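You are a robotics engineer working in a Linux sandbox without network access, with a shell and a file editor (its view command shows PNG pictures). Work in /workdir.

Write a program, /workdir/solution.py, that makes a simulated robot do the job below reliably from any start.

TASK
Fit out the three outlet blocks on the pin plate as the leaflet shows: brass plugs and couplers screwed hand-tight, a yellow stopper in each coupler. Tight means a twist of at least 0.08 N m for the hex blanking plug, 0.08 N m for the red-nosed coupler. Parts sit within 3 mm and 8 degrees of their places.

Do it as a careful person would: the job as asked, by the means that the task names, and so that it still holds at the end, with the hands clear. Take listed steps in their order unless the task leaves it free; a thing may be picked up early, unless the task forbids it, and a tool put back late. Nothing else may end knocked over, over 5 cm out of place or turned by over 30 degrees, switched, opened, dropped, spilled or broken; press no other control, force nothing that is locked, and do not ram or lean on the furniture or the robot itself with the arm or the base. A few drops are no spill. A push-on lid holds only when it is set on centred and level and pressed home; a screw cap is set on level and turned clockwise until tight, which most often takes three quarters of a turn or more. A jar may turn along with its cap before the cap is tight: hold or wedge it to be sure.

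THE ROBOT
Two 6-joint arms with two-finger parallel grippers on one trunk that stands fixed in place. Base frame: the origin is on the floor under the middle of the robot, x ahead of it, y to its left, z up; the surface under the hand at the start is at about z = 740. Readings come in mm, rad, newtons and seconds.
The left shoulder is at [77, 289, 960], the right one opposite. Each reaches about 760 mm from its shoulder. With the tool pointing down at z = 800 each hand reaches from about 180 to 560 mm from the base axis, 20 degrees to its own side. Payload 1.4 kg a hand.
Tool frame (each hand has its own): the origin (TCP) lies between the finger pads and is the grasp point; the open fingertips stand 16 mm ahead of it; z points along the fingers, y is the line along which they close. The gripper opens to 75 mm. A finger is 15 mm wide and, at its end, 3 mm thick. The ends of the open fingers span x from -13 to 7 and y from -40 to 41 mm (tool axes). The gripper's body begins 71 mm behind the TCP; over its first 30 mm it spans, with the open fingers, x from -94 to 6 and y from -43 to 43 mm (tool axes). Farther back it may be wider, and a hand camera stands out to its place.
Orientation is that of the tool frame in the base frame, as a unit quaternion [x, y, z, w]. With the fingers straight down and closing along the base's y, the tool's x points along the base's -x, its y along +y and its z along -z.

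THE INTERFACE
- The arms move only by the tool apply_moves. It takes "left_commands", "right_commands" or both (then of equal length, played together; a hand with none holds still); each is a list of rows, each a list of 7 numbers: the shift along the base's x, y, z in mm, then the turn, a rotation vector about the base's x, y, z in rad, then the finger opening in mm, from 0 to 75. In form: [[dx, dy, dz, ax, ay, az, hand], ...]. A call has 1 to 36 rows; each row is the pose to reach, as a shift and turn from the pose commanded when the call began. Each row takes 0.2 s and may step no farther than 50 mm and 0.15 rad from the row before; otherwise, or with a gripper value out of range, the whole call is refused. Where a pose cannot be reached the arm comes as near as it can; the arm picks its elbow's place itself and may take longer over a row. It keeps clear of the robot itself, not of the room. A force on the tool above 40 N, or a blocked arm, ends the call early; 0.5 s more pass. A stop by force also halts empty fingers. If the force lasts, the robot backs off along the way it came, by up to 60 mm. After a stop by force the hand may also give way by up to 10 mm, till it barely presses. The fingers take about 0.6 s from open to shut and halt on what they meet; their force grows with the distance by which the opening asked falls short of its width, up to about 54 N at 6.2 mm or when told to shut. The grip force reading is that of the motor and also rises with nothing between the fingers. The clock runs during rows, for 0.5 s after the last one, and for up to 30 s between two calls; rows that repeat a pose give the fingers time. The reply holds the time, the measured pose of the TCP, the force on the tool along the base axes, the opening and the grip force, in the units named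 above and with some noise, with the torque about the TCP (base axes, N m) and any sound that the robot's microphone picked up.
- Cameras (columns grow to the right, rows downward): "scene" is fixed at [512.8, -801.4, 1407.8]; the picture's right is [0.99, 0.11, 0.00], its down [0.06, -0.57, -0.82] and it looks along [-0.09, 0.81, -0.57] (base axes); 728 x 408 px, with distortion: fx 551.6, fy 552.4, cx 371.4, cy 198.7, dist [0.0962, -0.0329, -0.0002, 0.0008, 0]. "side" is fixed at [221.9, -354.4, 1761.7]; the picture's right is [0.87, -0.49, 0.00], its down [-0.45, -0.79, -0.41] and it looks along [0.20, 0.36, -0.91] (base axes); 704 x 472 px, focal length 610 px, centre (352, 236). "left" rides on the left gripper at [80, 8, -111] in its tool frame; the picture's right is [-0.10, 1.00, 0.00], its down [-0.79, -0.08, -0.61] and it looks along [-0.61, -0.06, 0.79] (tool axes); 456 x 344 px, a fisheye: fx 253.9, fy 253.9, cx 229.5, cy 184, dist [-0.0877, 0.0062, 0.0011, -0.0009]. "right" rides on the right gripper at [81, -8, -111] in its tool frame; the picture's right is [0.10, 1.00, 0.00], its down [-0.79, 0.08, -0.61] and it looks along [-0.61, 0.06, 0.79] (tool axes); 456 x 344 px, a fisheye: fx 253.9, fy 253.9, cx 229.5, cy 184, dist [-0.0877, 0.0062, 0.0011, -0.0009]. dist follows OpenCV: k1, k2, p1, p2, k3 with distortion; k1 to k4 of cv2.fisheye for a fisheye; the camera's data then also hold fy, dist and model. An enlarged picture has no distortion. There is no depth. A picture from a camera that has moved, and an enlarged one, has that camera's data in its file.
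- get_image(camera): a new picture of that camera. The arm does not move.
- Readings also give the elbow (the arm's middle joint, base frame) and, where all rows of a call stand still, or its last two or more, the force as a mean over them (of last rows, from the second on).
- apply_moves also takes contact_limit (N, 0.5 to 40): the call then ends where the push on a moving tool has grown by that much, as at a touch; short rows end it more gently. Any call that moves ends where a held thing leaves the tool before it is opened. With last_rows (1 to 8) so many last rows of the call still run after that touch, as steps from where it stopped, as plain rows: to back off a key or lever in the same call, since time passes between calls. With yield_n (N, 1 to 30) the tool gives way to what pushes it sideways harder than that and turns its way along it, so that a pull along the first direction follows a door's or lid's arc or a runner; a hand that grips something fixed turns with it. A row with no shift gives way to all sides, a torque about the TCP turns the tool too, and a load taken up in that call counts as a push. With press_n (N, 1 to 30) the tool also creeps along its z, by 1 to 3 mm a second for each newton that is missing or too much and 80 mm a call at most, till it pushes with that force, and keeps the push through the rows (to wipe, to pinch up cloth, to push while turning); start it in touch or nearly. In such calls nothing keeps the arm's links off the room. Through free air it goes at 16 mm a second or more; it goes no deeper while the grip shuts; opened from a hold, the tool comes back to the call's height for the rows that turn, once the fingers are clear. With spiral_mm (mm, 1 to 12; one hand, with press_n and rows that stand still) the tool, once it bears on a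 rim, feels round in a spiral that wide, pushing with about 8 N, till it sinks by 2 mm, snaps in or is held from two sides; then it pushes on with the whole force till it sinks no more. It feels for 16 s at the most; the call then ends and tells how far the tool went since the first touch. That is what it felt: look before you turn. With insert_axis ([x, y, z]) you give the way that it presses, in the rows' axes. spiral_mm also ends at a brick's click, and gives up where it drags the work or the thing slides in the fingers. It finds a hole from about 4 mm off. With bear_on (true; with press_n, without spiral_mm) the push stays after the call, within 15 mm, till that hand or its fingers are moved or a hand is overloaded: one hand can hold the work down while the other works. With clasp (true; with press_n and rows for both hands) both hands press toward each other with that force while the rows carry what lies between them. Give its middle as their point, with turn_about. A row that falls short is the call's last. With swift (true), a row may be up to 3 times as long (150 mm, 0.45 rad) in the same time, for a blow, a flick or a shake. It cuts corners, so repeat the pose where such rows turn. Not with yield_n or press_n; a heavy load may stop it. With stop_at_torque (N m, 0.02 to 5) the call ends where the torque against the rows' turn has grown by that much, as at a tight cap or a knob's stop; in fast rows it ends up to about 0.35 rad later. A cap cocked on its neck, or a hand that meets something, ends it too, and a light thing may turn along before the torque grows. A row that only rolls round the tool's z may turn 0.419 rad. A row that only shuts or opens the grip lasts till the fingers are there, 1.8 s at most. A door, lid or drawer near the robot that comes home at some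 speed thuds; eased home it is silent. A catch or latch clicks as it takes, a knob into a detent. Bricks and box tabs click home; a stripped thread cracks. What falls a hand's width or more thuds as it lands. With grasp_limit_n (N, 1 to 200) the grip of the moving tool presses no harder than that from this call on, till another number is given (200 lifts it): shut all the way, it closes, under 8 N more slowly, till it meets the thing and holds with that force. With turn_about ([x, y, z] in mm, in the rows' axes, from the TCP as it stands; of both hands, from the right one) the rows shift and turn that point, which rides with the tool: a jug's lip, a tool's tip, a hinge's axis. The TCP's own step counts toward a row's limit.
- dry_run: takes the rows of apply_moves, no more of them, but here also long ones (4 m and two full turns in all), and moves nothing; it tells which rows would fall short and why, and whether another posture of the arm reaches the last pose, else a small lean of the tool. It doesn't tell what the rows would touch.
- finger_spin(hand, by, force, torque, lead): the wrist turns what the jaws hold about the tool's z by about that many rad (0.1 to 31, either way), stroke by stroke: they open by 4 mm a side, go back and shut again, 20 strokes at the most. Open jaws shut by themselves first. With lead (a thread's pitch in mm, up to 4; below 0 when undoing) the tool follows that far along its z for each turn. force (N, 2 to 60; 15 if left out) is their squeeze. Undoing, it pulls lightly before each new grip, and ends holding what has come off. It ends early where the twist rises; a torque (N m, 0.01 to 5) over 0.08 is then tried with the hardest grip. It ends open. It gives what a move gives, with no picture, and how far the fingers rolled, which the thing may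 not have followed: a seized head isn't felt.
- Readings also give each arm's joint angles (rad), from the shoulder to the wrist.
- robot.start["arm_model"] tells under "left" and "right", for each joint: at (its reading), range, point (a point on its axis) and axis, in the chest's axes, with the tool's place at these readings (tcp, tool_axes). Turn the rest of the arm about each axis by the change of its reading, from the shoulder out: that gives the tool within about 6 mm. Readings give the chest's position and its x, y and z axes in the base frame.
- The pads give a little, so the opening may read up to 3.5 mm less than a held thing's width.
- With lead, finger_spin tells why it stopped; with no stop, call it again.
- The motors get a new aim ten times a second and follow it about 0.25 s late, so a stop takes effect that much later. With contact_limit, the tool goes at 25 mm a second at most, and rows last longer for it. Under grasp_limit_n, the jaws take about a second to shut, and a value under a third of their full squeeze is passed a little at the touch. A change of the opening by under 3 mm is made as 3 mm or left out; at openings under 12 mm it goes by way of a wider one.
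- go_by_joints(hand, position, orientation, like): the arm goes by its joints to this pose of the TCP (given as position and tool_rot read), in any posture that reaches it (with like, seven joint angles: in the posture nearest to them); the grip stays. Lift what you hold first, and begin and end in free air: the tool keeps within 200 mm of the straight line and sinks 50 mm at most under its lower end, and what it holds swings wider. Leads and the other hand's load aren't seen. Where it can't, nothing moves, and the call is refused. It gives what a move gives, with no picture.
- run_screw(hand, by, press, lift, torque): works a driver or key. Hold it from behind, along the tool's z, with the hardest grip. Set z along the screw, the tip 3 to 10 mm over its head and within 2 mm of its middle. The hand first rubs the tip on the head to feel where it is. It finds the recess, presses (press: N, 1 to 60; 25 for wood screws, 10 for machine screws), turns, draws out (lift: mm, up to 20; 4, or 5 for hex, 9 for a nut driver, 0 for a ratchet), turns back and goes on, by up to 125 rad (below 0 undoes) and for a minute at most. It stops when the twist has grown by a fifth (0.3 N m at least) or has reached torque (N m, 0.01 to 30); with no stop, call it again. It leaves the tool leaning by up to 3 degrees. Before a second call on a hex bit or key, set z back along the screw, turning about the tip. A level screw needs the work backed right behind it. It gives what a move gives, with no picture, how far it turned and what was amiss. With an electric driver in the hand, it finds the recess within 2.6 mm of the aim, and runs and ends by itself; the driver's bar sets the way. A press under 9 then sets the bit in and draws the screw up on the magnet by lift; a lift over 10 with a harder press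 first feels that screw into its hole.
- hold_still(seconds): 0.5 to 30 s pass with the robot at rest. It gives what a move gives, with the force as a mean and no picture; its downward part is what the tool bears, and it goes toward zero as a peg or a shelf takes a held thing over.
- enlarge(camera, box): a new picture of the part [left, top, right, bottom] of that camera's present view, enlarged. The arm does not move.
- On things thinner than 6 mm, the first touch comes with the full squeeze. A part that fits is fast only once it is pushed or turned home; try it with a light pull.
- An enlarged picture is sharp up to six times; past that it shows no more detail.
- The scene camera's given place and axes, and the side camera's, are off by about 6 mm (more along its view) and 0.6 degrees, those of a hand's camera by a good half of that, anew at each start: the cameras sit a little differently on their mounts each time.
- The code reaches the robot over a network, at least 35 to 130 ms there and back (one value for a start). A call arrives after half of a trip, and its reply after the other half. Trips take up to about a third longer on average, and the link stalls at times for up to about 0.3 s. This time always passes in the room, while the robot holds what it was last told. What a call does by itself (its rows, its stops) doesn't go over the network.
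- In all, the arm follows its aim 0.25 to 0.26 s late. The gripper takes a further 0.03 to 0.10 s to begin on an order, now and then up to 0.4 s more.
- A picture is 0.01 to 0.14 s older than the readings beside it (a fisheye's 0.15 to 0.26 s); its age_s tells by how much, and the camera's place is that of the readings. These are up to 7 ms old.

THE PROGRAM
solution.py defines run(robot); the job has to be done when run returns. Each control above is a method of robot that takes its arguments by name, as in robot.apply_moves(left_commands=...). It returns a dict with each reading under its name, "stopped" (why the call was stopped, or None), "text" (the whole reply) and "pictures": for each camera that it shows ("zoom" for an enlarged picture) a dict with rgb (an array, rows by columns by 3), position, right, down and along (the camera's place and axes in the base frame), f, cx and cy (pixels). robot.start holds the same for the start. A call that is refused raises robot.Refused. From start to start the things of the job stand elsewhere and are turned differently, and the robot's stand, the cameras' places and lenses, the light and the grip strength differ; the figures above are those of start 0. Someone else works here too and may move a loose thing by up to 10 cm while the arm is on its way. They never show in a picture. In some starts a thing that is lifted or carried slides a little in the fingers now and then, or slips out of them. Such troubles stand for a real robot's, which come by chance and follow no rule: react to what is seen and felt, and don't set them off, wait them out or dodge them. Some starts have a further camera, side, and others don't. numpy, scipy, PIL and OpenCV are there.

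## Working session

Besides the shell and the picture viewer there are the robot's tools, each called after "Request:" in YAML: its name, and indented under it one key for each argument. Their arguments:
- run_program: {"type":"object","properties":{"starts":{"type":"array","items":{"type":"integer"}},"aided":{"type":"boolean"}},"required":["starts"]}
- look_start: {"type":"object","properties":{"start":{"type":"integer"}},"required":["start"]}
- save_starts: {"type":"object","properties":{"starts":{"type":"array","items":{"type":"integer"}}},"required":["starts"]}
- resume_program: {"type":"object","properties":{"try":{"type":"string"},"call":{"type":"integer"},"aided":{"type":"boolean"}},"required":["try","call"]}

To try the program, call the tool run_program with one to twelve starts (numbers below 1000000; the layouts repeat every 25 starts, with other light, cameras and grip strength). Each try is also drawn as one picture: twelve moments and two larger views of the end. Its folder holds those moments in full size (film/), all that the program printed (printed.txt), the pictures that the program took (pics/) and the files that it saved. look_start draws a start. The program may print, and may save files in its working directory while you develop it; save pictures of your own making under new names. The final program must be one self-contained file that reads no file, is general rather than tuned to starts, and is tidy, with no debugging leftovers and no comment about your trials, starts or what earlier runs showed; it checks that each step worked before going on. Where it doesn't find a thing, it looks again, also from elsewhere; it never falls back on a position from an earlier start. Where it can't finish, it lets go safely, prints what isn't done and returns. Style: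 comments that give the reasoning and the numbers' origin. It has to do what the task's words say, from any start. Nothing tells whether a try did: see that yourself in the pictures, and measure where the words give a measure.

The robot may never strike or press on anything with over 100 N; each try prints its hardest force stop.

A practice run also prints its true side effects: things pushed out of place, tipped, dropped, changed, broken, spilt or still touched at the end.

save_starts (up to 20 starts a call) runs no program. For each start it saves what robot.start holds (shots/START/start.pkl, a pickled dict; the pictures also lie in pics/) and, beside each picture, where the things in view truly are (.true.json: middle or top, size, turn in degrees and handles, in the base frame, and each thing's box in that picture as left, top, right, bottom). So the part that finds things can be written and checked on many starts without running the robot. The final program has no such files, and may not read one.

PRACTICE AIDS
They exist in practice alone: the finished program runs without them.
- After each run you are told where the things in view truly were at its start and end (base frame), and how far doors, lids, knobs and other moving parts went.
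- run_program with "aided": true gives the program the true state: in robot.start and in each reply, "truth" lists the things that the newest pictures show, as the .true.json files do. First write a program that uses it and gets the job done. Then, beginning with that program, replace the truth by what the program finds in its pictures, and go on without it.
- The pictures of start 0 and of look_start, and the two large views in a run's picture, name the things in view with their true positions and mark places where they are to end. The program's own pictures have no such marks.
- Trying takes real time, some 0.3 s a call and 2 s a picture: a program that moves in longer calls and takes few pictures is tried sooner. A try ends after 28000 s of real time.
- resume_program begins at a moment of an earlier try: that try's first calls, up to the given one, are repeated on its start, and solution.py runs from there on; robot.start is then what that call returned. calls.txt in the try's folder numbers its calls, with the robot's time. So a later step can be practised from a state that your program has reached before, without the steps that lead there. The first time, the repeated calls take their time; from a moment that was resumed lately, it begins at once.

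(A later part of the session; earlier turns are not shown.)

```bash
cd /workdir && cat dev/src/30_bench.py dev/src/35_shapes.py; cat dev/hooks.py dev/build.py dev/p1.py dev/d3.py dev/s5.py
```

```text
# ---------------------------------------------------------------- the bench
# All work is done in the board's frame: the origin is under the middle of the green board, x points from the plate's
# yellow stripe across the plate, z is the height over the floor. The sizes were measured in enlarged pictures.

TABLE_TOP, BOARD_TOP, RACK_TOP, PLATE_TOP = 740.0, 752.0, 758.0, 764.0
BOARD = (-150, 150, -330, 330)  # x from, x to, y from, y to
RACK = (-115, 115, -310, -150)
PLATE = (-13.3, 96.7, -135, 135)
STRIPE = (-11.1, -2.1, -130, 130)
RACK_HOLES = [(np.array([x, y, RACK_TOP]), radius) for x, radius in ((-85, 6.3), (0, 8.75), (85, 8.5))
              for y in (-175, -230, -285)]
SEATS = [pose(p=(49.9, y, PLATE_TOP - 0.5)) for y in (-85, 0, 85)]  # where the blocks go: between the two pins of a pair

GREEN, WOOD, PALE_WOOD, SLATE, PAINT, METAL, HOLLOW = shade(
    [[135, 148, 118], [205, 155, 90], [225, 185, 125], [72, 78, 84], [235, 195, 50], [200, 195, 185], [45, 42, 38]])


def within(points, extent, inset=0.0):
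    x, y = points[..., 0], points[..., 1]
    return (extent[0] + inset < x) & (x < extent[1] - inset) & (extent[2] + inset < y) & (y < extent[3] - inset)


def ground(points, inset=0.0):
    """The bench's height under points. `inset` draws its steps back."""
    on_rack = within(points, RACK, inset)
    if on_rack.any():
        on_rack &= np.all([distance(points[..., :2], centre[:2]) > radius + inset for centre, radius in RACK_HOLES], 0)
    return np.select([within(points, PLATE, inset), on_rack, within(points, BOARD, inset)],
                     [PLATE_TOP, RACK_TOP, BOARD_TOP], TABLE_TOP)


def slab_edges(extent, low, high, eye, spacing, colour_step, rounding=(0, 0)):
    """A slab's outline: the lower edge of the sides that face the eye, else the upper. Rounding draws them in."""
    x0, x1, y0, y1 = extent
    corners = np.array([[x0, y0, 0], [x1, y0, 0], [x1, y1, 0], [x0, y1, 0]], float)
    rows = []
    for a, b in zip(corners, np.roll(corners, -1, 0)):
        outwards = np.cross(unit(b - a), Z)
        z, inset = (low, rounding[0]) if (eye - a) @ outwards > 0 else (high, rounding[1])
        side = line_edges(a + z * Z, b + z * Z, outwards, spacing, colour_step)
        normal = unit(np.cross(b - a, eye - side[0, :3]))
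        side[:, :3] -= inset * normal * np.sign(normal @ outwards)
        rows.append(side)
    return np.concatenate(rows)


def bench_edges(eye):
    rows = [slab_edges(BOARD, TABLE_TOP, BOARD_TOP, eye, 8, WOOD - GREEN),
            slab_edges(RACK, BOARD_TOP, RACK_TOP, eye, 6, GREEN - PALE_WOOD, (0.5, -0.2)),
            slab_edges(PLATE, BOARD_TOP, PLATE_TOP, eye, 5, GREEN - SLATE, (1.2, 0.45)),
            slab_edges(STRIPE, PLATE_TOP + 0.2, PLATE_TOP + 0.2, eye, 4, SLATE - PAINT)]
    for centre, radius in RACK_HOLES:
        # Only the near rim of a hole borders on the green below it; the far one borders on its wall.
        rim = circle_edges(centre, radius, 14, PALE_WOOD - GREEN + 0.5)
        rows.append(rim[rim[:, 6:9] @ unit(eye - centre) > 0])
    return np.concatenate(rows)


def yellowness(shades):
    return np.minimum(shades[..., 0], shades[..., 1]) - shades[..., 2]


def board_guesses(picture):
    """Poses of the board, in the picture's frame, that put its stripe on a long yellow streak with slate beside it."""
    blur = cv2.GaussianBlur(picture.shades, (0, 0), 6)
    streaks = (yellowness(picture.shades) > yellowness(blur) + 0.25) & (picture.clear > 0)
    count, labels, stats, _ = cv2.connectedComponentsWithStats(streaks.astype(np.uint8))
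    for label in 1 + np.argsort(-stats[1:, cv2.CC_STAT_AREA])[:4]:
        points = picture.at_height(np.argwhere(labels == label)[:, ::-1], PLATE_TOP)
        middle = points.mean(0)
        along = np.linalg.svd(points - middle, full_matrices=False)[2][0]
        length = np.ptp(points @ along)
        if not 80 < length < 340:
            continue
        middle = middle + along * (np.max((points - middle) @ along) - length / 2)
        inwards = min((np.cross(along, Z), np.cross(Z, along)),
                      key=lambda way: np.median(sample(picture.shades, picture.project(points + 25 * way))))
        spare = max(0, STRIPE[3] - length / 2)
        for slide in np.unique([-spare, 0, spare]):
            yield pose(rot(heading(inwards) * Z), (middle + slide * along) * [1, 1, 0]) @ pose(p=-np.mean(STRIPE[:2]) * X)


# ---------------------------------------------------------------- the kinds of things
# A thing's frame has its origin in the middle of the underside and z up as it is fitted. The sizes were measured in
# enlarged pictures.

RED_STEP = np.array([-0.1, 1.0, 0.8])  # in shade, from the red plastic to wood, green, metal or the dark fingers


class Turned:
    """A turned part. Rows of `profile` hold a height, a radius and the tint from there on, from the bottom's middle
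    to the top's; `flats` (height from, height to, width) mills a hexagon on it.

    `tint` is the colour that gives it away, `anchor` the height of that, and `sure` the likeness (see `likeness`) that
    tells it from other things. It is gripped at the height `pinch` with `squeeze` N and weighs `weight` N. Let go at a
    tilt of up to `steady`, about half of that at which it tips over, it settles.
    """

    def __init__(self, name, profile, tint, anchor, sure, pinch, squeeze, weight, steady, flats=(0, 0, 0)):
        self.name, self.tint, self.anchor, self.sure, self.flats = name, tint, anchor * Z, sure, flats
        self.pinch, self.squeeze, self.weight, self.steady = pinch * Z, squeeze, weight, steady
        heights, radii, tints = np.array(profile, float).T
        self.length, self.radius = heights.max(), radii.max()
        self.width, self.centre = flats[2] or 2 * self.radius, self.length / 2 * Z
        self.size = np.hypot(self.length / 2, self.radius)
        self.core = np.linspace(self.radius, self.length - self.radius, 5)[:, None] * Z
        self.section = np.zeros((int(10 * self.length) + 21, int(10 * self.radius) + 11), np.uint8)  # 0.1 mm a pixel
        cv2.fillPoly(self.section, [np.round(10 * np.c_[radii, heights + 1]).astype(np.int32)], 1)
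        self.section = cv2.erode(self.section, np.ones((5, 5), np.uint8))

        angles = round_about(48)
        mesh = np.minimum(radii[:, None], self.milled(heights[:, None], angles))[..., None] * ring(angles)
        mesh += heights[:, None, None] * Z
        around, up = np.roll(mesh, -1, 1) - mesh, np.diff(mesh, axis=0)
        normals = unit(np.cross(around[:-1] + around[1:], up))
        tints = np.broadcast_to(tints[:-1, None, None], normals.shape)
        # Every edge of the mesh: a point, its direction, and the normals, tints and inward ways of its two faces.
        rings = [mesh[1:-1] + around[1:-1] / 2, unit(around[1:-1]), normals[:-1], normals[1:],
                 tints[:-1], tints[1:], -unit(up[:-1]), unit(up[1:])]
        rows, marks = [np.concatenate(rings, -1).reshape(-1, 24)], []
        for i, span in enumerate(distance(up[:, 0])):
            count = int(span / 1.2) if heights[i] != heights[i + 1] else 0
            for share in (np.arange(count) + 0.5) / max(count, 1):
                rows.append(np.concatenate([mesh[i] + share * up[i], unit(up[i]), np.roll(normals[i], 1, 0), normals[i],
                                            tints[i], tints[i], -unit(np.roll(around[i], 1, 0)), unit(around[i])], -1))
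            count = round(span / 3.5)
            for share in (np.arange(count) + 0.5) / max(count, 1):
                marks.append(np.concatenate([mesh[i] + share * up[i], normals[i], tints[i, :, :1]], -1)[1::3])
        self.mesh = np.concatenate(rows).reshape(-1, 8, 3).transpose(1, 0, 2)
        self.skin = np.concatenate(marks)
        self.hull = np.concatenate([mesh[1:-1, ::4].reshape(-1, 3), self.skin[:, :3]])

    def milled(self, heights, angles):
        low, high, width = self.flats
        return np.where((low < heights) & (heights <= high), width / 2 / np.cos(wrap(angles, np.pi / 3)), np.inf)

    def hides(self, points, eye):
        ray = points[:, None] + unit(eye - points)[:, None] * np.geomspace(0.5, 30, 12)[:, None]
        radii, heights = distance(ray[..., :2]), ray[..., 2]
        solid = sample(self.section, 10 * np.stack([radii, heights + 1], -1), cv2.INTER_NEAREST, cv2.BORDER_CONSTANT)
        return ((solid > 0) & (radii < self.milled(heights, heading(ray)) - 0.2)).any(1)

    def outline(self, eye):
        points, along, normal_a, normal_b, tint_a, tint_b, into_a, into_b = self.mesh
        a, b = (normal_a * (eye - points)).sum(1) > 0, (normal_b * (eye - points)).sum(1) > 0
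        red_a, red_b = tint_a[:, 0] == RED, tint_b[:, 0] == RED
        # A bend shows as a change of light or of what is mirrored, but hardly on the dark red plastic.
        bend = ~red_a & ~red_b & ((normal_a * normal_b).sum(1) < 0.85)
        shown = np.flatnonzero((a != b) | (a & b & (bend | (tint_a[:, 0] != tint_b[:, 0]))))
        shown = shown[~self.hides(points[shown], eye)]
        from_a = (a & ~(b & red_b))[shown, None]
        return np.c_[points[shown], along[shown], -np.where(from_a, into_a[shown], into_b[shown]),
                     np.where(from_a, red_a[shown, None], red_b[shown, None]) * RED_STEP]

    def marks(self, eye):
        """Points of the surface that show from `eye`, and their tints."""
        facing = (self.skin[:, 3:6] * unit(eye - self.skin[:, :3])).sum(1)
        skin = self.skin[facing > np.where(self.skin[:, 6] == BLUE, 0.75, 0.25)]  # at a slant the thread's glint hides the blue
        skin = skin[~self.hides(skin[:, :3], eye)]
        return skin[:, :3], skin[:, 6].astype(int)

    def postures(self, count):
        """The turns in which it can rest: upright, on its head, and lying in `count` directions."""
        standing = rot(np.arange(0, 60, 15 if self.flats[2] else 60)[:, None] * DEG * Z)
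        return [*standing, *(standing @ rot(np.pi * X)), *(rot(round_about(count)[:, None] * Z) @ rot(np.pi / 2 * Y))]


PLUG = Turned("plug", [(0, 0, BRASS), (0, 6.65, BRASS), (1.1, 8.17, BRASS), (3.1, 8.17, BLUE), (7, 8.17, BRASS),
                       (10.4, 8.17, BRASS), (10.41, 9.25, BRASS), (11.3, 11, BRASS), (21, 11, BRASS), (22, 9.25, BRASS),
                       (22, 0, BRASS)], flats=(10.4, 22, 19),
              tint=BRASS, anchor=12, sure=0.23, pinch=18, squeeze=25, weight=0.4, steady=15 * DEG)
COUPLER = Turned("coupler", [(24, 0, STEEL), (24, 3.5, STEEL), (0, 3.5, STEEL), (0, 7.4, STEEL), (1, 7.88, STEEL),
                             (9.3, 7.88, STEEL), (10.1, 9.27, STEEL), (20.2, 9.27, STEEL), (21.5, 8.63, STEEL),
                             (24.3, 8.63, STEEL), (24.3, 9.93, STEEL), (46.9, 9.93, RED), (49, 9.85, RED), (50.2, 9.07, RED),
                             (50.2, 6.25, RED), (46.9, 5.9, STEEL), (26, 5.9, STEEL), (26, 0, STEEL)],
                 tint=RED, anchor=49, sure=0.25, pinch=36, squeeze=60, weight=0.6, steady=4 * DEG)
STOPPER = Turned("stopper", [(0, 0, YELLOW), (0, 4.9, YELLOW), (0.55, 5.5, YELLOW), (8, 5.5, YELLOW), (8, 9, YELLOW),
                             (18, 9, YELLOW), (19, 8, YELLOW), (19, 0, YELLOW)],
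                 tint=YELLOW, anchor=13, sure=0.42, pinch=16.5, squeeze=20, weight=0.0, steady=10 * DEG)


class Block:
    """An outlet block: its inlet points to -x."""

    HALF, HEIGHT = np.array([38.5, 25.64]), 26.0
    PORTS = np.array([[-20.1, 0, HEIGHT], [20.1, 0, HEIGHT]])
    HOLES = lattice([-31.75, 31.75], [-19.08, 19.08], [HEIGHT])
    name, tint, width, length, radius, size = "block", BLUE, 2 * HALF[1], HEIGHT, HALF[1], 56
    INLET, INLET_WIDTH = np.array([-52.0, 0, 13]), 22.0
    sure, squeeze, weight, steady = 0.45, 60, 2.6, 3 * DEG
    core = lattice(np.arange(-42, 20, 10), [0], [13])
    anchor, centre, pinch = np.array([-61.0, 0, 16]), np.array([-12.0, 0, 13]), np.array([-3.0, 0, 11])

    def __init__(self):
        self.collar = ring(round_about(16)) @ rot(np.pi / 2 * Y).T
        self.hull = np.concatenate([lattice(np.linspace(-1, 1, 9), np.linspace(-1, 1, 7), [0, 1]) * [*self.HALF, self.HEIGHT],
                                    *(11 * self.collar + [x, 0, 13] for x in (-50, -62.5))])

    def outline(self, eye):
        """The chamfers mirror one thing or another, so only the holes' far sides and the far edges are used."""
        (x, y), top = self.HALF, self.HEIGHT
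        rows = [circle_edges(hole, 2.5, 16, METAL - HOLLOW) for hole in self.HOLES]
        for port in self.PORTS:
            bore = circle_edges(port - 1.1 * Z, 7.77, 40, METAL - HOLLOW)
            rows.append(bore[bore[:, 6:9] @ unit(eye - port) < 0.6])
        box = slab_edges((-x, x, -y, y), top - 0.5, top - 0.5, eye, 2, np.zeros(3))
        rows.append(box[((eye - box[:, :3]) * box[:, 6:9]).sum(1) < -3])
        return np.concatenate(rows)

    def marks(self, eye):
        collar = 10 * self.collar[self.collar @ unit(eye - self.anchor) > 0.1] + [-61, 0, 13]
        top = lattice([-22, 0, 22], [-18, 18], [self.HEIGHT])
        return np.r_[collar, top], np.r_[[BLUE] * len(collar), [STEEL] * len(top)].astype(int)

    def postures(self, count):
        return list(rot(round_about(count)[:, None] * Z))


BLOCK = Block()
KINDS = (BLOCK, PLUG, COUPLER, STOPPER)  # in the leaflet's order
import pickle, time, base64
LOG = open('log.txt', 'w')
PICS, TRUTH, CLOCK = [], {}, [0.0]
KEY = {'twin': 'block', 'hex ': 'plug', 'red-': 'coupler', 'yell': 'stopper'}
BOARD0 = None
def log(*a):
    np.set_printoptions(precision=1, suppress=True, linewidth=220)
    print('%4d' % CLOCK[0], *[f'{x:.2f}' if isinstance(x, (float, np.floating)) else x for x in a], file=LOG, flush=True)
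def keep(tag, A, P, **kw):
    d = dict(tag=tag, t=CLOCK[0], png=cv2.imencode('.png', P.rgb)[1], f=P.focal[0], fy=P.focal[1], cx=P.centre[0] + .5, cy=P.centre[1] + .5, eye=P.eye, tool=A.tool, mount=A.mount,
             opening=A.opening, hand=A.hand, cargo=A.cargo and A.cargo.name, held=A.held, q=A.q, truth=list(TRUTH.get('now', [])), board=BOARD0, clear=cv2.imencode('.png', P.clear)[1], **kw)
    if P.warp is not None: d.update(model='fisheye', dist=list(P.warp[3::-1]))
    with open('kept%02d.pkl' % (CLOCK[0] // 250), 'ab') as f: pickle.dump(d, f)
def heard(A, reply):
    CLOCK[0] = reply['time_s']
    lines = [l for l in reply['text'].split('\n') if 'sound' in l or 'hear' in l or 'short' in l or 'reach' in l]
    if lines or reply['stopped']: log('      !!', reply['stopped'], lines)
def true_near(point):
    ts = [t for t in TRUTH.get('now', []) if t['name'][:4] in KEY]
    if not ts or BOARD0 is None: return ''
    t = min(ts, key=lambda t: distance(np.array(t['centre']) - BOARD0, point))
    return '| true %s off %s yaw %d tilt %d' % (KEY[t['name'][:4]], np.round(point - np.array(t['centre']) + BOARD0, 1), t['yaw'], t['tilt'])
def describe(kind, T):
    c = apply(T, kind.centre)
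    return '%s at %s tilt %.0f dir %.0f %s' % (kind.name, np.round(c, 1), np.degrees(np.arccos(np.clip(T[2, 2], -1, 1))), np.degrees(heading(T[:3, 0] if abs(T[2, 2]) > .8 else T[:3, 2])), true_near(c))
def angles(T): return 'yaw %.0f lean %.0f cant %.0f' % tuple(np.degrees([wrap(heading(T[:3, 1]) - np.pi / 2), np.arctan2(-T[2, 0], -T[2, 2]), np.arcsin(np.clip(T[2, 1], -1, 1))]))
def final_look(job, thing, tool):
    A = job.arm; job.look(); z = job.zoom(thing.centre, thing.kind.size + 12); s, T = follow_up(z, thing.kind, thing.pose, 7)
    keep('final', A, z, kind=thing.kind.name, was=thing.pose, found=T, likeness=s)
    c = apply(inv(A.tool) @ T, thing.kind.centre) - apply(inv(tool), thing.centre)
    log('    final look', s, 'thing off in tool', c, describe(thing.kind, T))
class Spy:
    def __init__(s, robot):
        global BOARD0
        s.r, s.start, s.Refused, s.n, s.tcps = robot, robot.start, robot.Refused, 0, [0 * Z]
        for t in robot.start.get('truth', []):
            if 'board' in t['name']: BOARD0 = np.array(t['centre']) * [1, 1, 0]
            if 'leaflet' in t['name']: log('true leaflet', t['centre'], t['yaw'])
        log('true board', BOARD0)
    def __getattr__(s, name):
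        def call(**kw):
            r = getattr(s.r, name)(**kw); s.n += 1
            if r.get('truth'):
                TRUTH['now'] = r['truth']
                tcps = [np.array(r[h + '_position']) for h in SIDE if h + '_position' in r] or s.tcps
                s.tcps = tcps
                for t in r['truth']:
                    if t['name'][:4] in KEY:
                        c = np.array(t['centre'], float); known = TRUTH.setdefault(t['name'], [])
                        if not any(distance(c, k) < 6 for k in known):
                            if len(known) >= 3 and min(distance(c, p) for p in tcps) > 45 and BOARD0 is not None: log('TRUE NEW PLACE', KEY[t['name'][:4]], c - BOARD0, 'tilt', t['tilt'])
                            known.append(c)
            return r
        return call
def checkpoint(job, name):
    state = dict(arms=[{k: (v.name if k == 'cargo' and v else v) for k, v in A.__dict__.items() if k not in ('robot', 'reply', 'lens', 'partner')} for A in job.arms], active=job.arms.index(job.arm),
                 scene={k: v for k, v in job.scene.__dict__.items() if k != 'things'}, things=[dict(t.__dict__, kind=t.kind.name) for t in job.scene.things], board=BOARD0, n=job.arm.robot.n,
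                 slots=[s.thing and job.scene.things.index(s.thing) for s in job.slots])
    pickle.dump(state, open('%s.state' % name, 'wb')); log('checkpoint', name, 'after call', job.arm.robot.n)
def restore(robot):
    global BOARD0
    s = pickle.loads(base64.b64decode(STATE)); K = {k.name: k for k in KINDS}; BOARD0 = s['board']; robot.n = s['n'] + 2
    robot.start = dict(robot.start, pictures={h: robot.r.get_image(camera=h)['pictures'][h] for h in SIDE})
    job = Job(robot)
    for A, d in zip(job.arms, s['arms']): A.__dict__.update(d, cargo=K.get(d['cargo']))
    job.arm = job.arms[s['active']]; job.scene.__dict__.update(s['scene'])
    for d in s['things']:
        t = Thing(K[d['kind']], d['pose'], 0); t.__dict__.update(d, kind=K[d['kind']]); job.scene.things.append(t)
    for slot, i in zip(job.slots, s['slots']): slot.thing = None if i is None else job.scene.things[i]; slot.done = slot.driven = i is not None
    return job
_run = run
def run(robot):
    import traceback
    try: (resume(Spy(robot)) if 'STATE' in globals() else _run(robot))
    except Exception: log('CRASH', traceback.format_exc()); print('crash')
def resume(robot):
    job = restore(robot)
    try: job.assemble(); job.retire()
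    except Trouble as t: log('STOPPED', t)
    log('END')
"""build.py final | build.py [state] [extra.py ...]"""
import sys,glob,re,base64,os
s=''.join(open(p).read() for p in sorted(glob.glob('/workdir/dev/src/*.py')))
if sys.argv[1:]==['final']:
    s=''.join(l for l in s.splitlines(True) if not l.rstrip().endswith('#D'))
else:
    for extra in ['/workdir/dev/hooks.py']+sys.argv[1:]: s+='\n\n'+(('STATE = %r\n'%base64.b64encode(open(extra,'rb').read())) if extra.endswith('.state') else open(extra).read())
open('/workdir/solution.py','w').write(s)
os.chdir('/tmp'); exec(compile(s,'solution.py','exec'),{'__name__':'x'})
exec(open('/workdir/dev/lib.py').read()); import os,time; os.chdir('/tmp'); exec(open('/workdir/dev/hooks.py').read())
K={'twin':BLOCK,'hex ':PLUG,'red-':COUPLER,'yell':STOPPER}
def world(s):
    B=board_of(s); robot=Still(s); arms=[Arm(robot,h) for h in SIDE]; S=Scene(); S.base=pose(p=-B)
    for A in arms: A.foot=S.base
    for t in truth(s):
        c=np.array(t['centre'])-B; k=K.get(t['name'][:4])
        if k:
            Ts=[placed(rot(t['yaw']*DEG*Z)@rot(sg*t['tilt']*DEG*X),k.centre,c) for sg in ((1,-1) if os.environ.get('SG') else (-1,1))]
            def miss(T): P=apply(T,k.hull); return round(abs((P[:,2]-ground(P,1)).min())/3)
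            S.things.append(Thing(k,min(Ts,key=miss),.5))
        elif 'leaflet' in t['name']:
            S.leaflet=pose(rot((t['yaw']+90)*DEG*Z),c*[1,1,0]+[0,0,740])@pose(p=(-96.5,0,0)); S.leaflet_half=230
    if S.leaflet_half>1e4: S.leaflet=pose(p=(228,-30,740)); S.leaflet_half=230
    return S,arms
YAW0={BLOCK:0,PLUG:0,COUPLER:0,STOPPER:0}; TILT={BLOCK:X,PLUG:Y,COUPLER:Y,STOPPER:Y}
def simulate(s,verbose=True):
    S,arms=world(s); out=[]; job=Job(Still(s)); job.arms,job.scene=arms,S; t0=time.time()
    short=lambda T: angles(T).replace('yaw ','').replace('lean ','').replace(' cant -0','').replace(' cant 0','')
    for slot in job.slots:
        job.slot=slot; steps=[]
        if not S.loose(slot.kind): out.append(slot.kind.name+' missing'); continue
        for n in range(12):
            plan=functools.cache(job.plan); th=job.choose(plan); kind=th.kind
            c,A,tool,held=plan(kind).pick(S,th); steps.append('%s%.0f'%(kind.name[0],c)); S.things.remove(th)
            if c>HOPELESS: print('     HOPELESS',c,describe(kind,th.pose)); break
            A.held=held; tool2,fit=plan(kind).release(A,kind is slot.kind)
            if verbose or c>12 or kind is not slot.kind: print('     %.1f'%c,describe(kind,th.pose),'w%d %s[%s]->%s[%s]'%(grip_width(kind,held),A.hand[0],short(tool),'SLOT' if fit else np.round((tool2@held)[:2,3]).astype(int),short(tool2)))
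            new=Thing(kind,tool2@held if fit else levelled(kind,tool2@held),.5,fit); new.may_stay=True; S.things.append(new)
            if fit: slot.thing=new; break
        out.append('-'.join(steps))
    print(s,board_of(s)[:2],' '.join(out),'%ds'%(time.time()-t0),flush=True)
if __name__=='__main__':
    for s in sys.argv[2:]: simulate(int(s),sys.argv[1]=='v')
exec(open('/workdir/dev/lib.py').read()); import re
o=pickle.load(open('/workdir/runs/031_start66/dry.pkl','rb')); data=[]
for c,t in o:
    m=re.search(r"\(row (\d+): the arm would meet the robot's body; short by ([\d.]+)",t)
    if m: data.append((*c,290-5*(int(m[1])-2)+float(m[2])))
data=np.array(data,float); S=Scene(); R=Relief(S)
def pts(d):
    T=pose(tool_turn(*d[:3]*DEG),(d[5],100,d[3])); b=hand_points(d[4],d[4]); return T,b
if __name__=='__main__':
  print(len(data))
  for d in data:
    T,b=pts(d); P=apply(T,b[:,:3]); r=np.maximum(P[:,0]-DECK_FRONT,np.maximum(P[:,2]-DECK_TOP,DECK_LOW-P[:,2]))-b[:,3]*(b[:,3]>10)
    print(d.round().astype(int),'room %.0f'%r.min(),b[r.argmin(),:3].round().astype(int),P[r.argmin(),::2].round().astype(int))
def run(robot):
    job=Job(robot); A=job.arms[0]; start=forward(1,A.q); out=[]
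    rng=np.random.default_rng(0); cases=[]
    for op in (75,40,0):
        for yaw in (0,-45,-90,45):
            for z in (765,800,840): cases.append((yaw,0,0,z,op))
    for yaw,lean,cant in [(0,-15,0),(0,-30,0),(0,-45,0),(0,-60,0),(-90,0,-15),(-90,0,-30),(-90,0,-45),(-75,-15,-33),(-75,-26,-12),(-45,-30,0),(-45,-30,-30),(0,15,0),(0,30,0),(-120,0,0),(-120,30,0)]:
        for op in (70,40): cases.append((yaw,lean,cant,770,op))
    for _ in range(50): cases.append((rng.uniform(-110,60),rng.uniform(-50,20),rng.uniform(-30,30),rng.uniform(755,860),rng.choice([20,40,70])))
    for yaw,lean,cant,z,op in cases:
        R=tool_turn(yaw*DEG,lean*DEG,cant*DEG); rv=rotvec(R@start[:3,:3].T)
        rows=[[*(np.array([x,100,z])-start[:3,3]),*rv,float(op)] for x in [330]+list(np.arange(290,119,-5))]
        try: t=robot.dry_run(left_commands=np.round(rows,5).tolist())['text']
        except robot.Refused as e: t='REFUSED '+str(e)
        out.append(((yaw,lean,cant,z,op),t))
    pickle.dump(out,open('dry.pkl','wb'))
```

```bash
cd /workdir && cat dev/lg.sh dev/ed.py; grep -n "TROUBLE\|TRUE NEW\|  have\|SLOT" runs/030_start55/log.txt | cut -c1-200 | head -70
```

```text
#!/bin/bash
# lg.sh run from_t to_t [extra grep -v patterns]
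r=$1; a=$2; b=$3; shift 3
awk -v a=$a -v b=$b '$1+0>=a && $1+0<=b' /workdir/runs/$r/log.txt | grep -v -e swept -e ' scan ' -e 'travel' -e checkpoint "${@/#/-e}" | sed -e 's/  */ /g' -e 's/\[ /[/g' -e 's/ \]/]/g' | cut -c1-190
import glob
def sub(a,b):
    hits=[p for p in glob.glob('/workdir/dev/src/*.py') if a in open(p).read()]
    assert len(hits)==1 and open(hits[0]).read().count(a)==1,(hits,a[:80])
    s=open(hits[0]).read(); open(hits[0],'w').write(s.replace(a,b))
def between(start,end,b):
    """replaces from start up to (not including) end"""
    hits=[p for p in glob.glob('/workdir/dev/src/*.py') if start in open(p).read()]
    assert len(hits)==1 and open(hits[0]).read().count(start)==1,(hits,start[:80])
    s=open(hits[0]).read(); i=s.index(start); j=len(s) if end is None else s.index(end,i+len(start)); open(hits[0],'w').write(s[:i]+b+s[j:])
90:  80   have 0.53 coupler at [ 172.9 -236.7  750.9] tilt 92 dir 119 | true coupler off [-0.1  0.3  0.9] yaw -151 tilt 91
91:  80   have 0.48 coupler at [-134.8 -240.9  759.4] tilt 89 dir -67 | true coupler off [-0.8 -0.9 -2.6] yaw 23 tilt 91
92:  80   have 0.53 stopper at [ -85.9 -285.   763. ] tilt 1 dir -10 | true stopper off [-0.9 -0.   2. ] yaw -90 tilt 0
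93:  80   have 0.41 plug at [  -0.4 -175.   763.8] tilt 1 dir 30 | true plug off [-0.4 -0.   0.8] yaw -90 tilt 0
94:  80   have 0.77 stopper at [-41.3 -58.5 761.3] tilt 1 dir -16 | true stopper off [-0.3  0.5  0.3] yaw 108 tilt 0
95:  80   have 0.78 stopper at [ -90.8 -137.   762.1] tilt 1 dir 3 | true stopper off [-0.8 -0.   1.1] yaw -103 tilt 0
96:  80   have 0.43 plug at [ 181.7 -305.6  750.4] tilt 89 dir -6 | true plug off [0.7 0.4 1.4] yaw -97 tilt 90
97:  80   have 0.53 coupler at [ 149.  -105.8  762.2] tilt 91 dir -64 | true coupler off [1.  1.2 0.2] yaw 25 tilt 90
98:  80   have 0.82 block at [ 72.8 201.1 765.2] tilt 1 dir 1 | true block off [-0.2  1.1  0.2] yaw 0 tilt 0
99:  80   have 0.82 block at [ 73.3 286.7 764.7] tilt 0 dir -0 | true block off [ 0.3 -0.3 -0.3] yaw 0 tilt 0
100:  80   have 0.66 block at [-130.5  141.6  766.1] tilt 2 dir 21 | true block off [-0.5 -1.4  1.1] yaw 21 tilt 0
101:  80   have 0.37 plug at [182.3 -66.  751.4] tilt 0 dir 33 | true plug off [0.3 0.  0.4] yaw 33 tilt 0
103:  80 SLOT 0 the block of the left outlet
111:  93 TROUBLE a coupler seems to leave no room for the fingers
140: 136 TROUBLE a coupler seems to leave no room for the fingers
200: 226 TROUBLE a coupler seems to leave no room for the fingers
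257: 299 TROUBLE a coupler seems to leave no room for the fingers
289: 340 TROUBLE a coupler seems to leave no room for the fingers
323: 384 TROUBLE a coupler seems to leave no room for the fingers
394: 462 SLOT 1 the block of the middle outlet
406: 476 TROUBLE the arm stopped: stopped in row 10 (left hand): the held thing left the tool; the commanded pose is now the measured one
455: 526 SLOT 2 the block of the right outlet
493: 570 SLOT 3 the plug of the left outlet
537: 739 SLOT 4 the plug of the middle outlet
604: 945 SLOT 5 the plug of the right outlet
694:1210 SLOT 6 the coupler of the left outlet
775:1429 TRUE NEW PLACE coupler [186. -94. 749.] tilt 89
788:1465 SLOT 7 the coupler of the middle outlet
811:1498 TROUBLE a coupler looks different from every side
842:1531 TROUBLE a coupler looks different from every side
883:1575 TROUBLE a coupler looks different from every side
914:1608 TROUBLE a coupler looks different from every side
952:1649 TROUBLE a coupler looks different from every side
983:1679 TROUBLE a coupler looks different from every side
1021:1720 TROUBLE a coupler looks different from every side
1052:1750 TROUBLE a coupler looks different from every side
1054:1750 SLOT 8 the coupler of the right outlet
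1170:2038 SLOT 9 the stopper of the left outlet
1172:2038 TROUBLE a stopper seems to leave no room for the fingers
1234:2107 TROUBLE the stopper of the left outlet did not go in
1285:2173 SLOT 11 the stopper of the right outlet
```

```bash
cd /workdir && dev/lg.sh 030_start55 80 140 locate view; echo; dev/lg.sh 030_start55 380 410 locate view | head -20;  echo; dev/lg.sh 030_start55 1465 1531 locate view; grep -n "leaflet\|deck\|true board" runs/030_start55/log.txt; python3 dev/p1.py q 5
```

```text
 80 search over, missing []
 80 deck 98 0.55 moved 6.81 base [-444.9 -153.3 0.] yaw 0.07
 80 leaflet 51.53 [234. -20. 740.] -6.00
 80 have 0.53 coupler at [172.9 -236.7 750.9] tilt 92 dir 119 | true coupler off [-0.1 0.3 0.9] yaw -151 tilt 91
 80 have 0.48 coupler at [-134.8 -240.9 759.4] tilt 89 dir -67 | true coupler off [-0.8 -0.9 -2.6] yaw 23 tilt 91
 80 have 0.53 stopper at [-85.9 -285. 763.] tilt 1 dir -10 | true stopper off [-0.9 -0. 2.] yaw -90 tilt 0
 80 have 0.41 plug at [-0.4 -175. 763.8] tilt 1 dir 30 | true plug off [-0.4 -0. 0.8] yaw -90 tilt 0
 80 have 0.77 stopper at [-41.3 -58.5 761.3] tilt 1 dir -16 | true stopper off [-0.3 0.5 0.3] yaw 108 tilt 0
 80 have 0.78 stopper at [-90.8 -137. 762.1] tilt 1 dir 3 | true stopper off [-0.8 -0. 1.1] yaw -103 tilt 0
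 80 have 0.43 plug at [181.7 -305.6 750.4] tilt 89 dir -6 | true plug off [0.7 0.4 1.4] yaw -97 tilt 90
 80 have 0.53 coupler at [149. -105.8 762.2] tilt 91 dir -64 | true coupler off [1. 1.2 0.2] yaw 25 tilt 90
 80 have 0.82 block at [72.8 201.1 765.2] tilt 1 dir 1 | true block off [-0.2 1.1 0.2] yaw 0 tilt 0
 80 have 0.82 block at [73.3 286.7 764.7] tilt 0 dir -0 | true block off [0.3 -0.3 -0.3] yaw 0 tilt 0
 80 have 0.66 block at [-130.5 141.6 766.1] tilt 2 dir 21 | true block off [-0.5 -1.4 1.1] yaw 21 tilt 0
 80 have 0.37 plug at [182.3 -66. 751.4] tilt 0 dir 33 | true plug off [0.3 0. 0.4] yaw 33 tilt 0
 80 SLOT 0 the block of the left outlet
 80 pick left cost 10.40 coupler at [149. -105.8 762.2] tilt 91 dir -64 | true coupler off [1. 1.2 0.2] yaw 25 tilt 90 yaw -64 lean 39 cant -0 pinch [0. 0. 9.9] axis [-0.8 0. 0.6]
 93 bolder 76 0.32
 93 again [0.43, 0.56] coupler at [174.6 -238.1 749.6] tilt 90 dir 117 | true coupler off [1.6 -1.1 -0.4] yaw -151 tilt 91 moved [25.6 -132.3 -12.6]
 93 pick right cost 6075.03 coupler at [174.6 -238.1 749.6] tilt 90 dir 117 | true coupler off [1.6 -1.1 -0.4] yaw -151 tilt 91 yaw 117 lean -0 cant -15 pinch [0. 0. 11.5] axis [-1. 0. -0.]
 93 TROUBLE a coupler seems to leave no room for the fingers
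 105 search over, missing []
 105 pick left cost 16.14 coupler at [149.9 -105.4 761.4] tilt 90 dir -64 | true coupler off [1.9 1.6 -0.6] yaw 25 tilt 90 yaw -64 lean 45 cant -0 pinch [0. 0. 31.7] axis [-0.7 0. 0.7]
 122 again [0.4, 0.53] coupler at [170.9 -244.2 750.3] tilt 91 dir 117 | true coupler off [-2.1 -7.2 0.3] yaw -151 tilt 91 moved [21. -138.7 -11.]
 122 pick right cost 18.74 coupler at [149.9 -105.4 761.4] tilt 91 dir 117 | true coupler off [1.9 1.6 -0.6] yaw 25 tilt 90 yaw 27 lean 45 cant -1 pinch [0. 0. 25.1] axis [0. 1. 0.]
 136 again [0.1, 0.4] coupler at [168.2 -100.3 749.2] tilt 90 dir -67 | true coupler off [20.2 6.7 -12.8] yaw 25 tilt 90 moved [18.3 5.1 -12.2]
 136 pick right cost 94.99 coupler at [168.2 -100.3 749.2] tilt 90 dir -67 | true coupler off [20.2 6.7 -12.8] yaw 25 tilt 90 yaw 23 lean 45 cant 0 pinch [0. 0. 25.1] axis [0. -1. 0.]
 136 TROUBLE a coupler seems to leave no room for the fingers

 384 again [0.41, 0.53] coupler at [174.6 -237. 749.4] tilt 91 dir 118 | true coupler off [1.6 0. -0.6] yaw -151 tilt 91 moved [26.5 -132.4 -10.5]
 384 pick right cost 5646.26 coupler at [174.6 -237. 749.4] tilt 91 dir 118 | true coupler off [1.6 0. -0.6] yaw -151 tilt 91 yaw 118 lean -1 cant -15 pinch [0. 0. 11.5] axis [-1. 0. -0.]
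 384 TROUBLE a coupler seems to leave no room for the fingers
 407 search over, missing []
 407 pick left cost 0.47 block at [72.8 201.1 765.2] tilt 1 dir 1 | true block off [-0.2 1.1 0.2] yaw 0 tilt 0 yaw 1 lean 15 cant 0 pinch [-3. 0. 11.] axis [-0.3 0. -1.]

1465 bolder 43 0.51
1465 inspect 0.59 [-0.1 0.1 0.7] slant 0.66 coupler at [69.9 85.1 807.8] tilt 0 dir 144 | true coupler off [-0.1 0.1 0.8] yaw 145 tilt 0
1465 SLOT 7 the coupler of the middle outlet
1465 pick right cost 11.07 coupler at [173.8 -235.9 750.7] tilt 92 dir 119 | true coupler off [0.8 1.1 0.7] yaw -151 tilt 91 yaw 29 lean 30 cant -2 pinch [0. 0. 25.1] axis [0. 1. 0.]
1480 again [0.48, 0.48] coupler at [172.9 -237.5 751.2] tilt 92 dir 118 | true coupler off [-0.1 -0.5 1.2] yaw -151 tilt 91 moved [-0.8 -1.5 0.6]
1480 pick right cost 11.52 coupler at [172.9 -237.5 751.2] tilt 92 dir 118 | true coupler off [-0.1 -0.5 1.2] yaw -151 tilt 91 yaw 119 lean -2 cant -15 pinch [0. 0. 11.5] axis [-1. 0. -0.]
1486 again [0.52, 0.56] coupler at [174.7 -236.3 750.3] tilt 91 dir 119 | true coupler off [1.7 0.7 0.3] yaw -151 tilt 91 moved [1.8 1.2 -1.]
1486 pick right cost 10.90 coupler at [174.7 -236.3 750.3] tilt 91 dir 119 | true coupler off [1.7 0.7 0.3] yaw -151 tilt 91 yaw 29 lean 30 cant -1 pinch [0. 0. 25.1] axis [0. 1. 0.]
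1492 again [0.45, 0.47] coupler at [172.9 -237.8 751.4] tilt 93 dir 118 | true coupler off [-0.1 -0.8 1.4] yaw -151 tilt 91 moved [-1.8 -1.5 1.1]
1492 pick right cost 11.57 coupler at [172.9 -237.8 751.4] tilt 93 dir 118 | true coupler off [-0.1 -0.8 1.4] yaw -151 tilt 91 yaw -61 lean 18 cant 15 pinch [0. 0. 12.1] axis [1. 0. -0.3]
1498 again [0.6, 0.6] coupler at [173.6 -236.1 750.9] tilt 92 dir 119 | true coupler off [0.6 0.9 0.9] yaw -151 tilt 91 moved [0.7 1.7 -0.4]
1498 TROUBLE a coupler looks different from every side
1502 search over, missing []
1502 pick right cost 12.07 coupler at [174.2 -236.1 749.8] tilt 92 dir 119 | true coupler off [1.2 0.9 -0.2] yaw -151 tilt 91 yaw 29 lean 30 cant -2 pinch [0. 0. 25.1] axis [0. 1. 0.]
1513 again [0.49, 0.49] coupler at [173. -237.5 751.3] tilt 92 dir 118 | true coupler off [-0. -0.5 1.3] yaw -151 tilt 91 moved [-1.3 -1.4 1.5]
1513 pick right cost 11.39 coupler at [173. -237.5 751.3] tilt 92 dir 118 | true coupler off [-0. -0.5 1.3] yaw -151 tilt 91 yaw 119 lean -2 cant -15 pinch [0. 0. 11.5] axis [-1. 0. -0.]
1519 again [0.57, 0.58] coupler at [174.8 -236. 750.2] tilt 91 dir 119 | true coupler off [1.8 1. 0.2] yaw -151 tilt 91 moved [1.9 1.4 -1.]
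1519 pick right cost 11.11 coupler at [174.8 -236. 750.2] tilt 91 dir 119 | true coupler off [1.8 1. 0.2] yaw -151 tilt 91 yaw 29 lean 30 cant -1 pinch [0. 0. 25.1] axis [0. 1. 0.]
1525 again [0.4, 0.47] coupler at [172.5 -237.9 751.] tilt 93 dir 118 | true coupler off [-0.5 -0.9 1.] yaw -151 tilt 91 moved [-2.3 -1.8 0.8]
1525 pick right cost 11.88 coupler at [172.5 -237.9 751.] tilt 93 dir 118 | true coupler off [-0.5 -0.9 1.] yaw -151 tilt 91 yaw 119 lean -3 cant -15 pinch [0. 0. 11.5] axis [-1. 0. -0.]
1531 again [0.57, 0.57] coupler at [174.6 -236.2 750.2] tilt 91 dir 119 | true coupler off [1.6 0.8 0.2] yaw -151 tilt 91 moved [2.1 1.7 -0.8]
1531 TROUBLE a coupler looks different from every side
1:   0 true board [445. 135.   0.]
88:  80   deck 98 0.55 moved 6.81 base [-444.9 -153.3    0. ] yaw 0.07
89:  80   leaflet 51.53 [234. -20. 740.] -6.00
     5.8 coupler at [ 148. -107.  762.] tilt 90 dir 115  w19 l[-65 45]->[-98 260][135 -45]
     13.8 coupler at [ 173. -237.  750.] tilt 91 dir -61  w19 r[119 6 cant -15]->[ -55 -180][120 5]
5 [445. 135.] c6-b0 b0 b0 p0 p3 p8-p3-p0 c1 c4-c1 c14-c5-c2 s0 s1 s1 40s
```

```bash
cd /workdir && ls runs/030_start55 runs/030_start55/film; python3 dev/kv.py 030_start55 1465 1500 again
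```

```text
runs/030_start55:
calls.txt
film
film.png
kept00.pkl
kept01.pkl
kept02.pkl
kept03.pkl
kept04.pkl
kept05.pkl
kept06.pkl
kept07.pkl
kept08.pkl
log.txt
pics
printed.txt
slot0.state
slot1.state
slot11.state
slot2.state
slot3.state
slot4.state
slot5.state
slot6.state
slot7.state
slot8.state
slot9.state
solution.py

runs/030_start55/film:
00_0s.png
01_55s.png
02_117s.png
03_201s.png
04_321s.png
05_505s.png
06_822s.png
07_1011s.png
08_1252s.png
09_1541s.png
10_1902s.png
11_2221s.png
4 [('again', 1480), ('again', 1486), ('again', 1492), ('again', 1498)]
```

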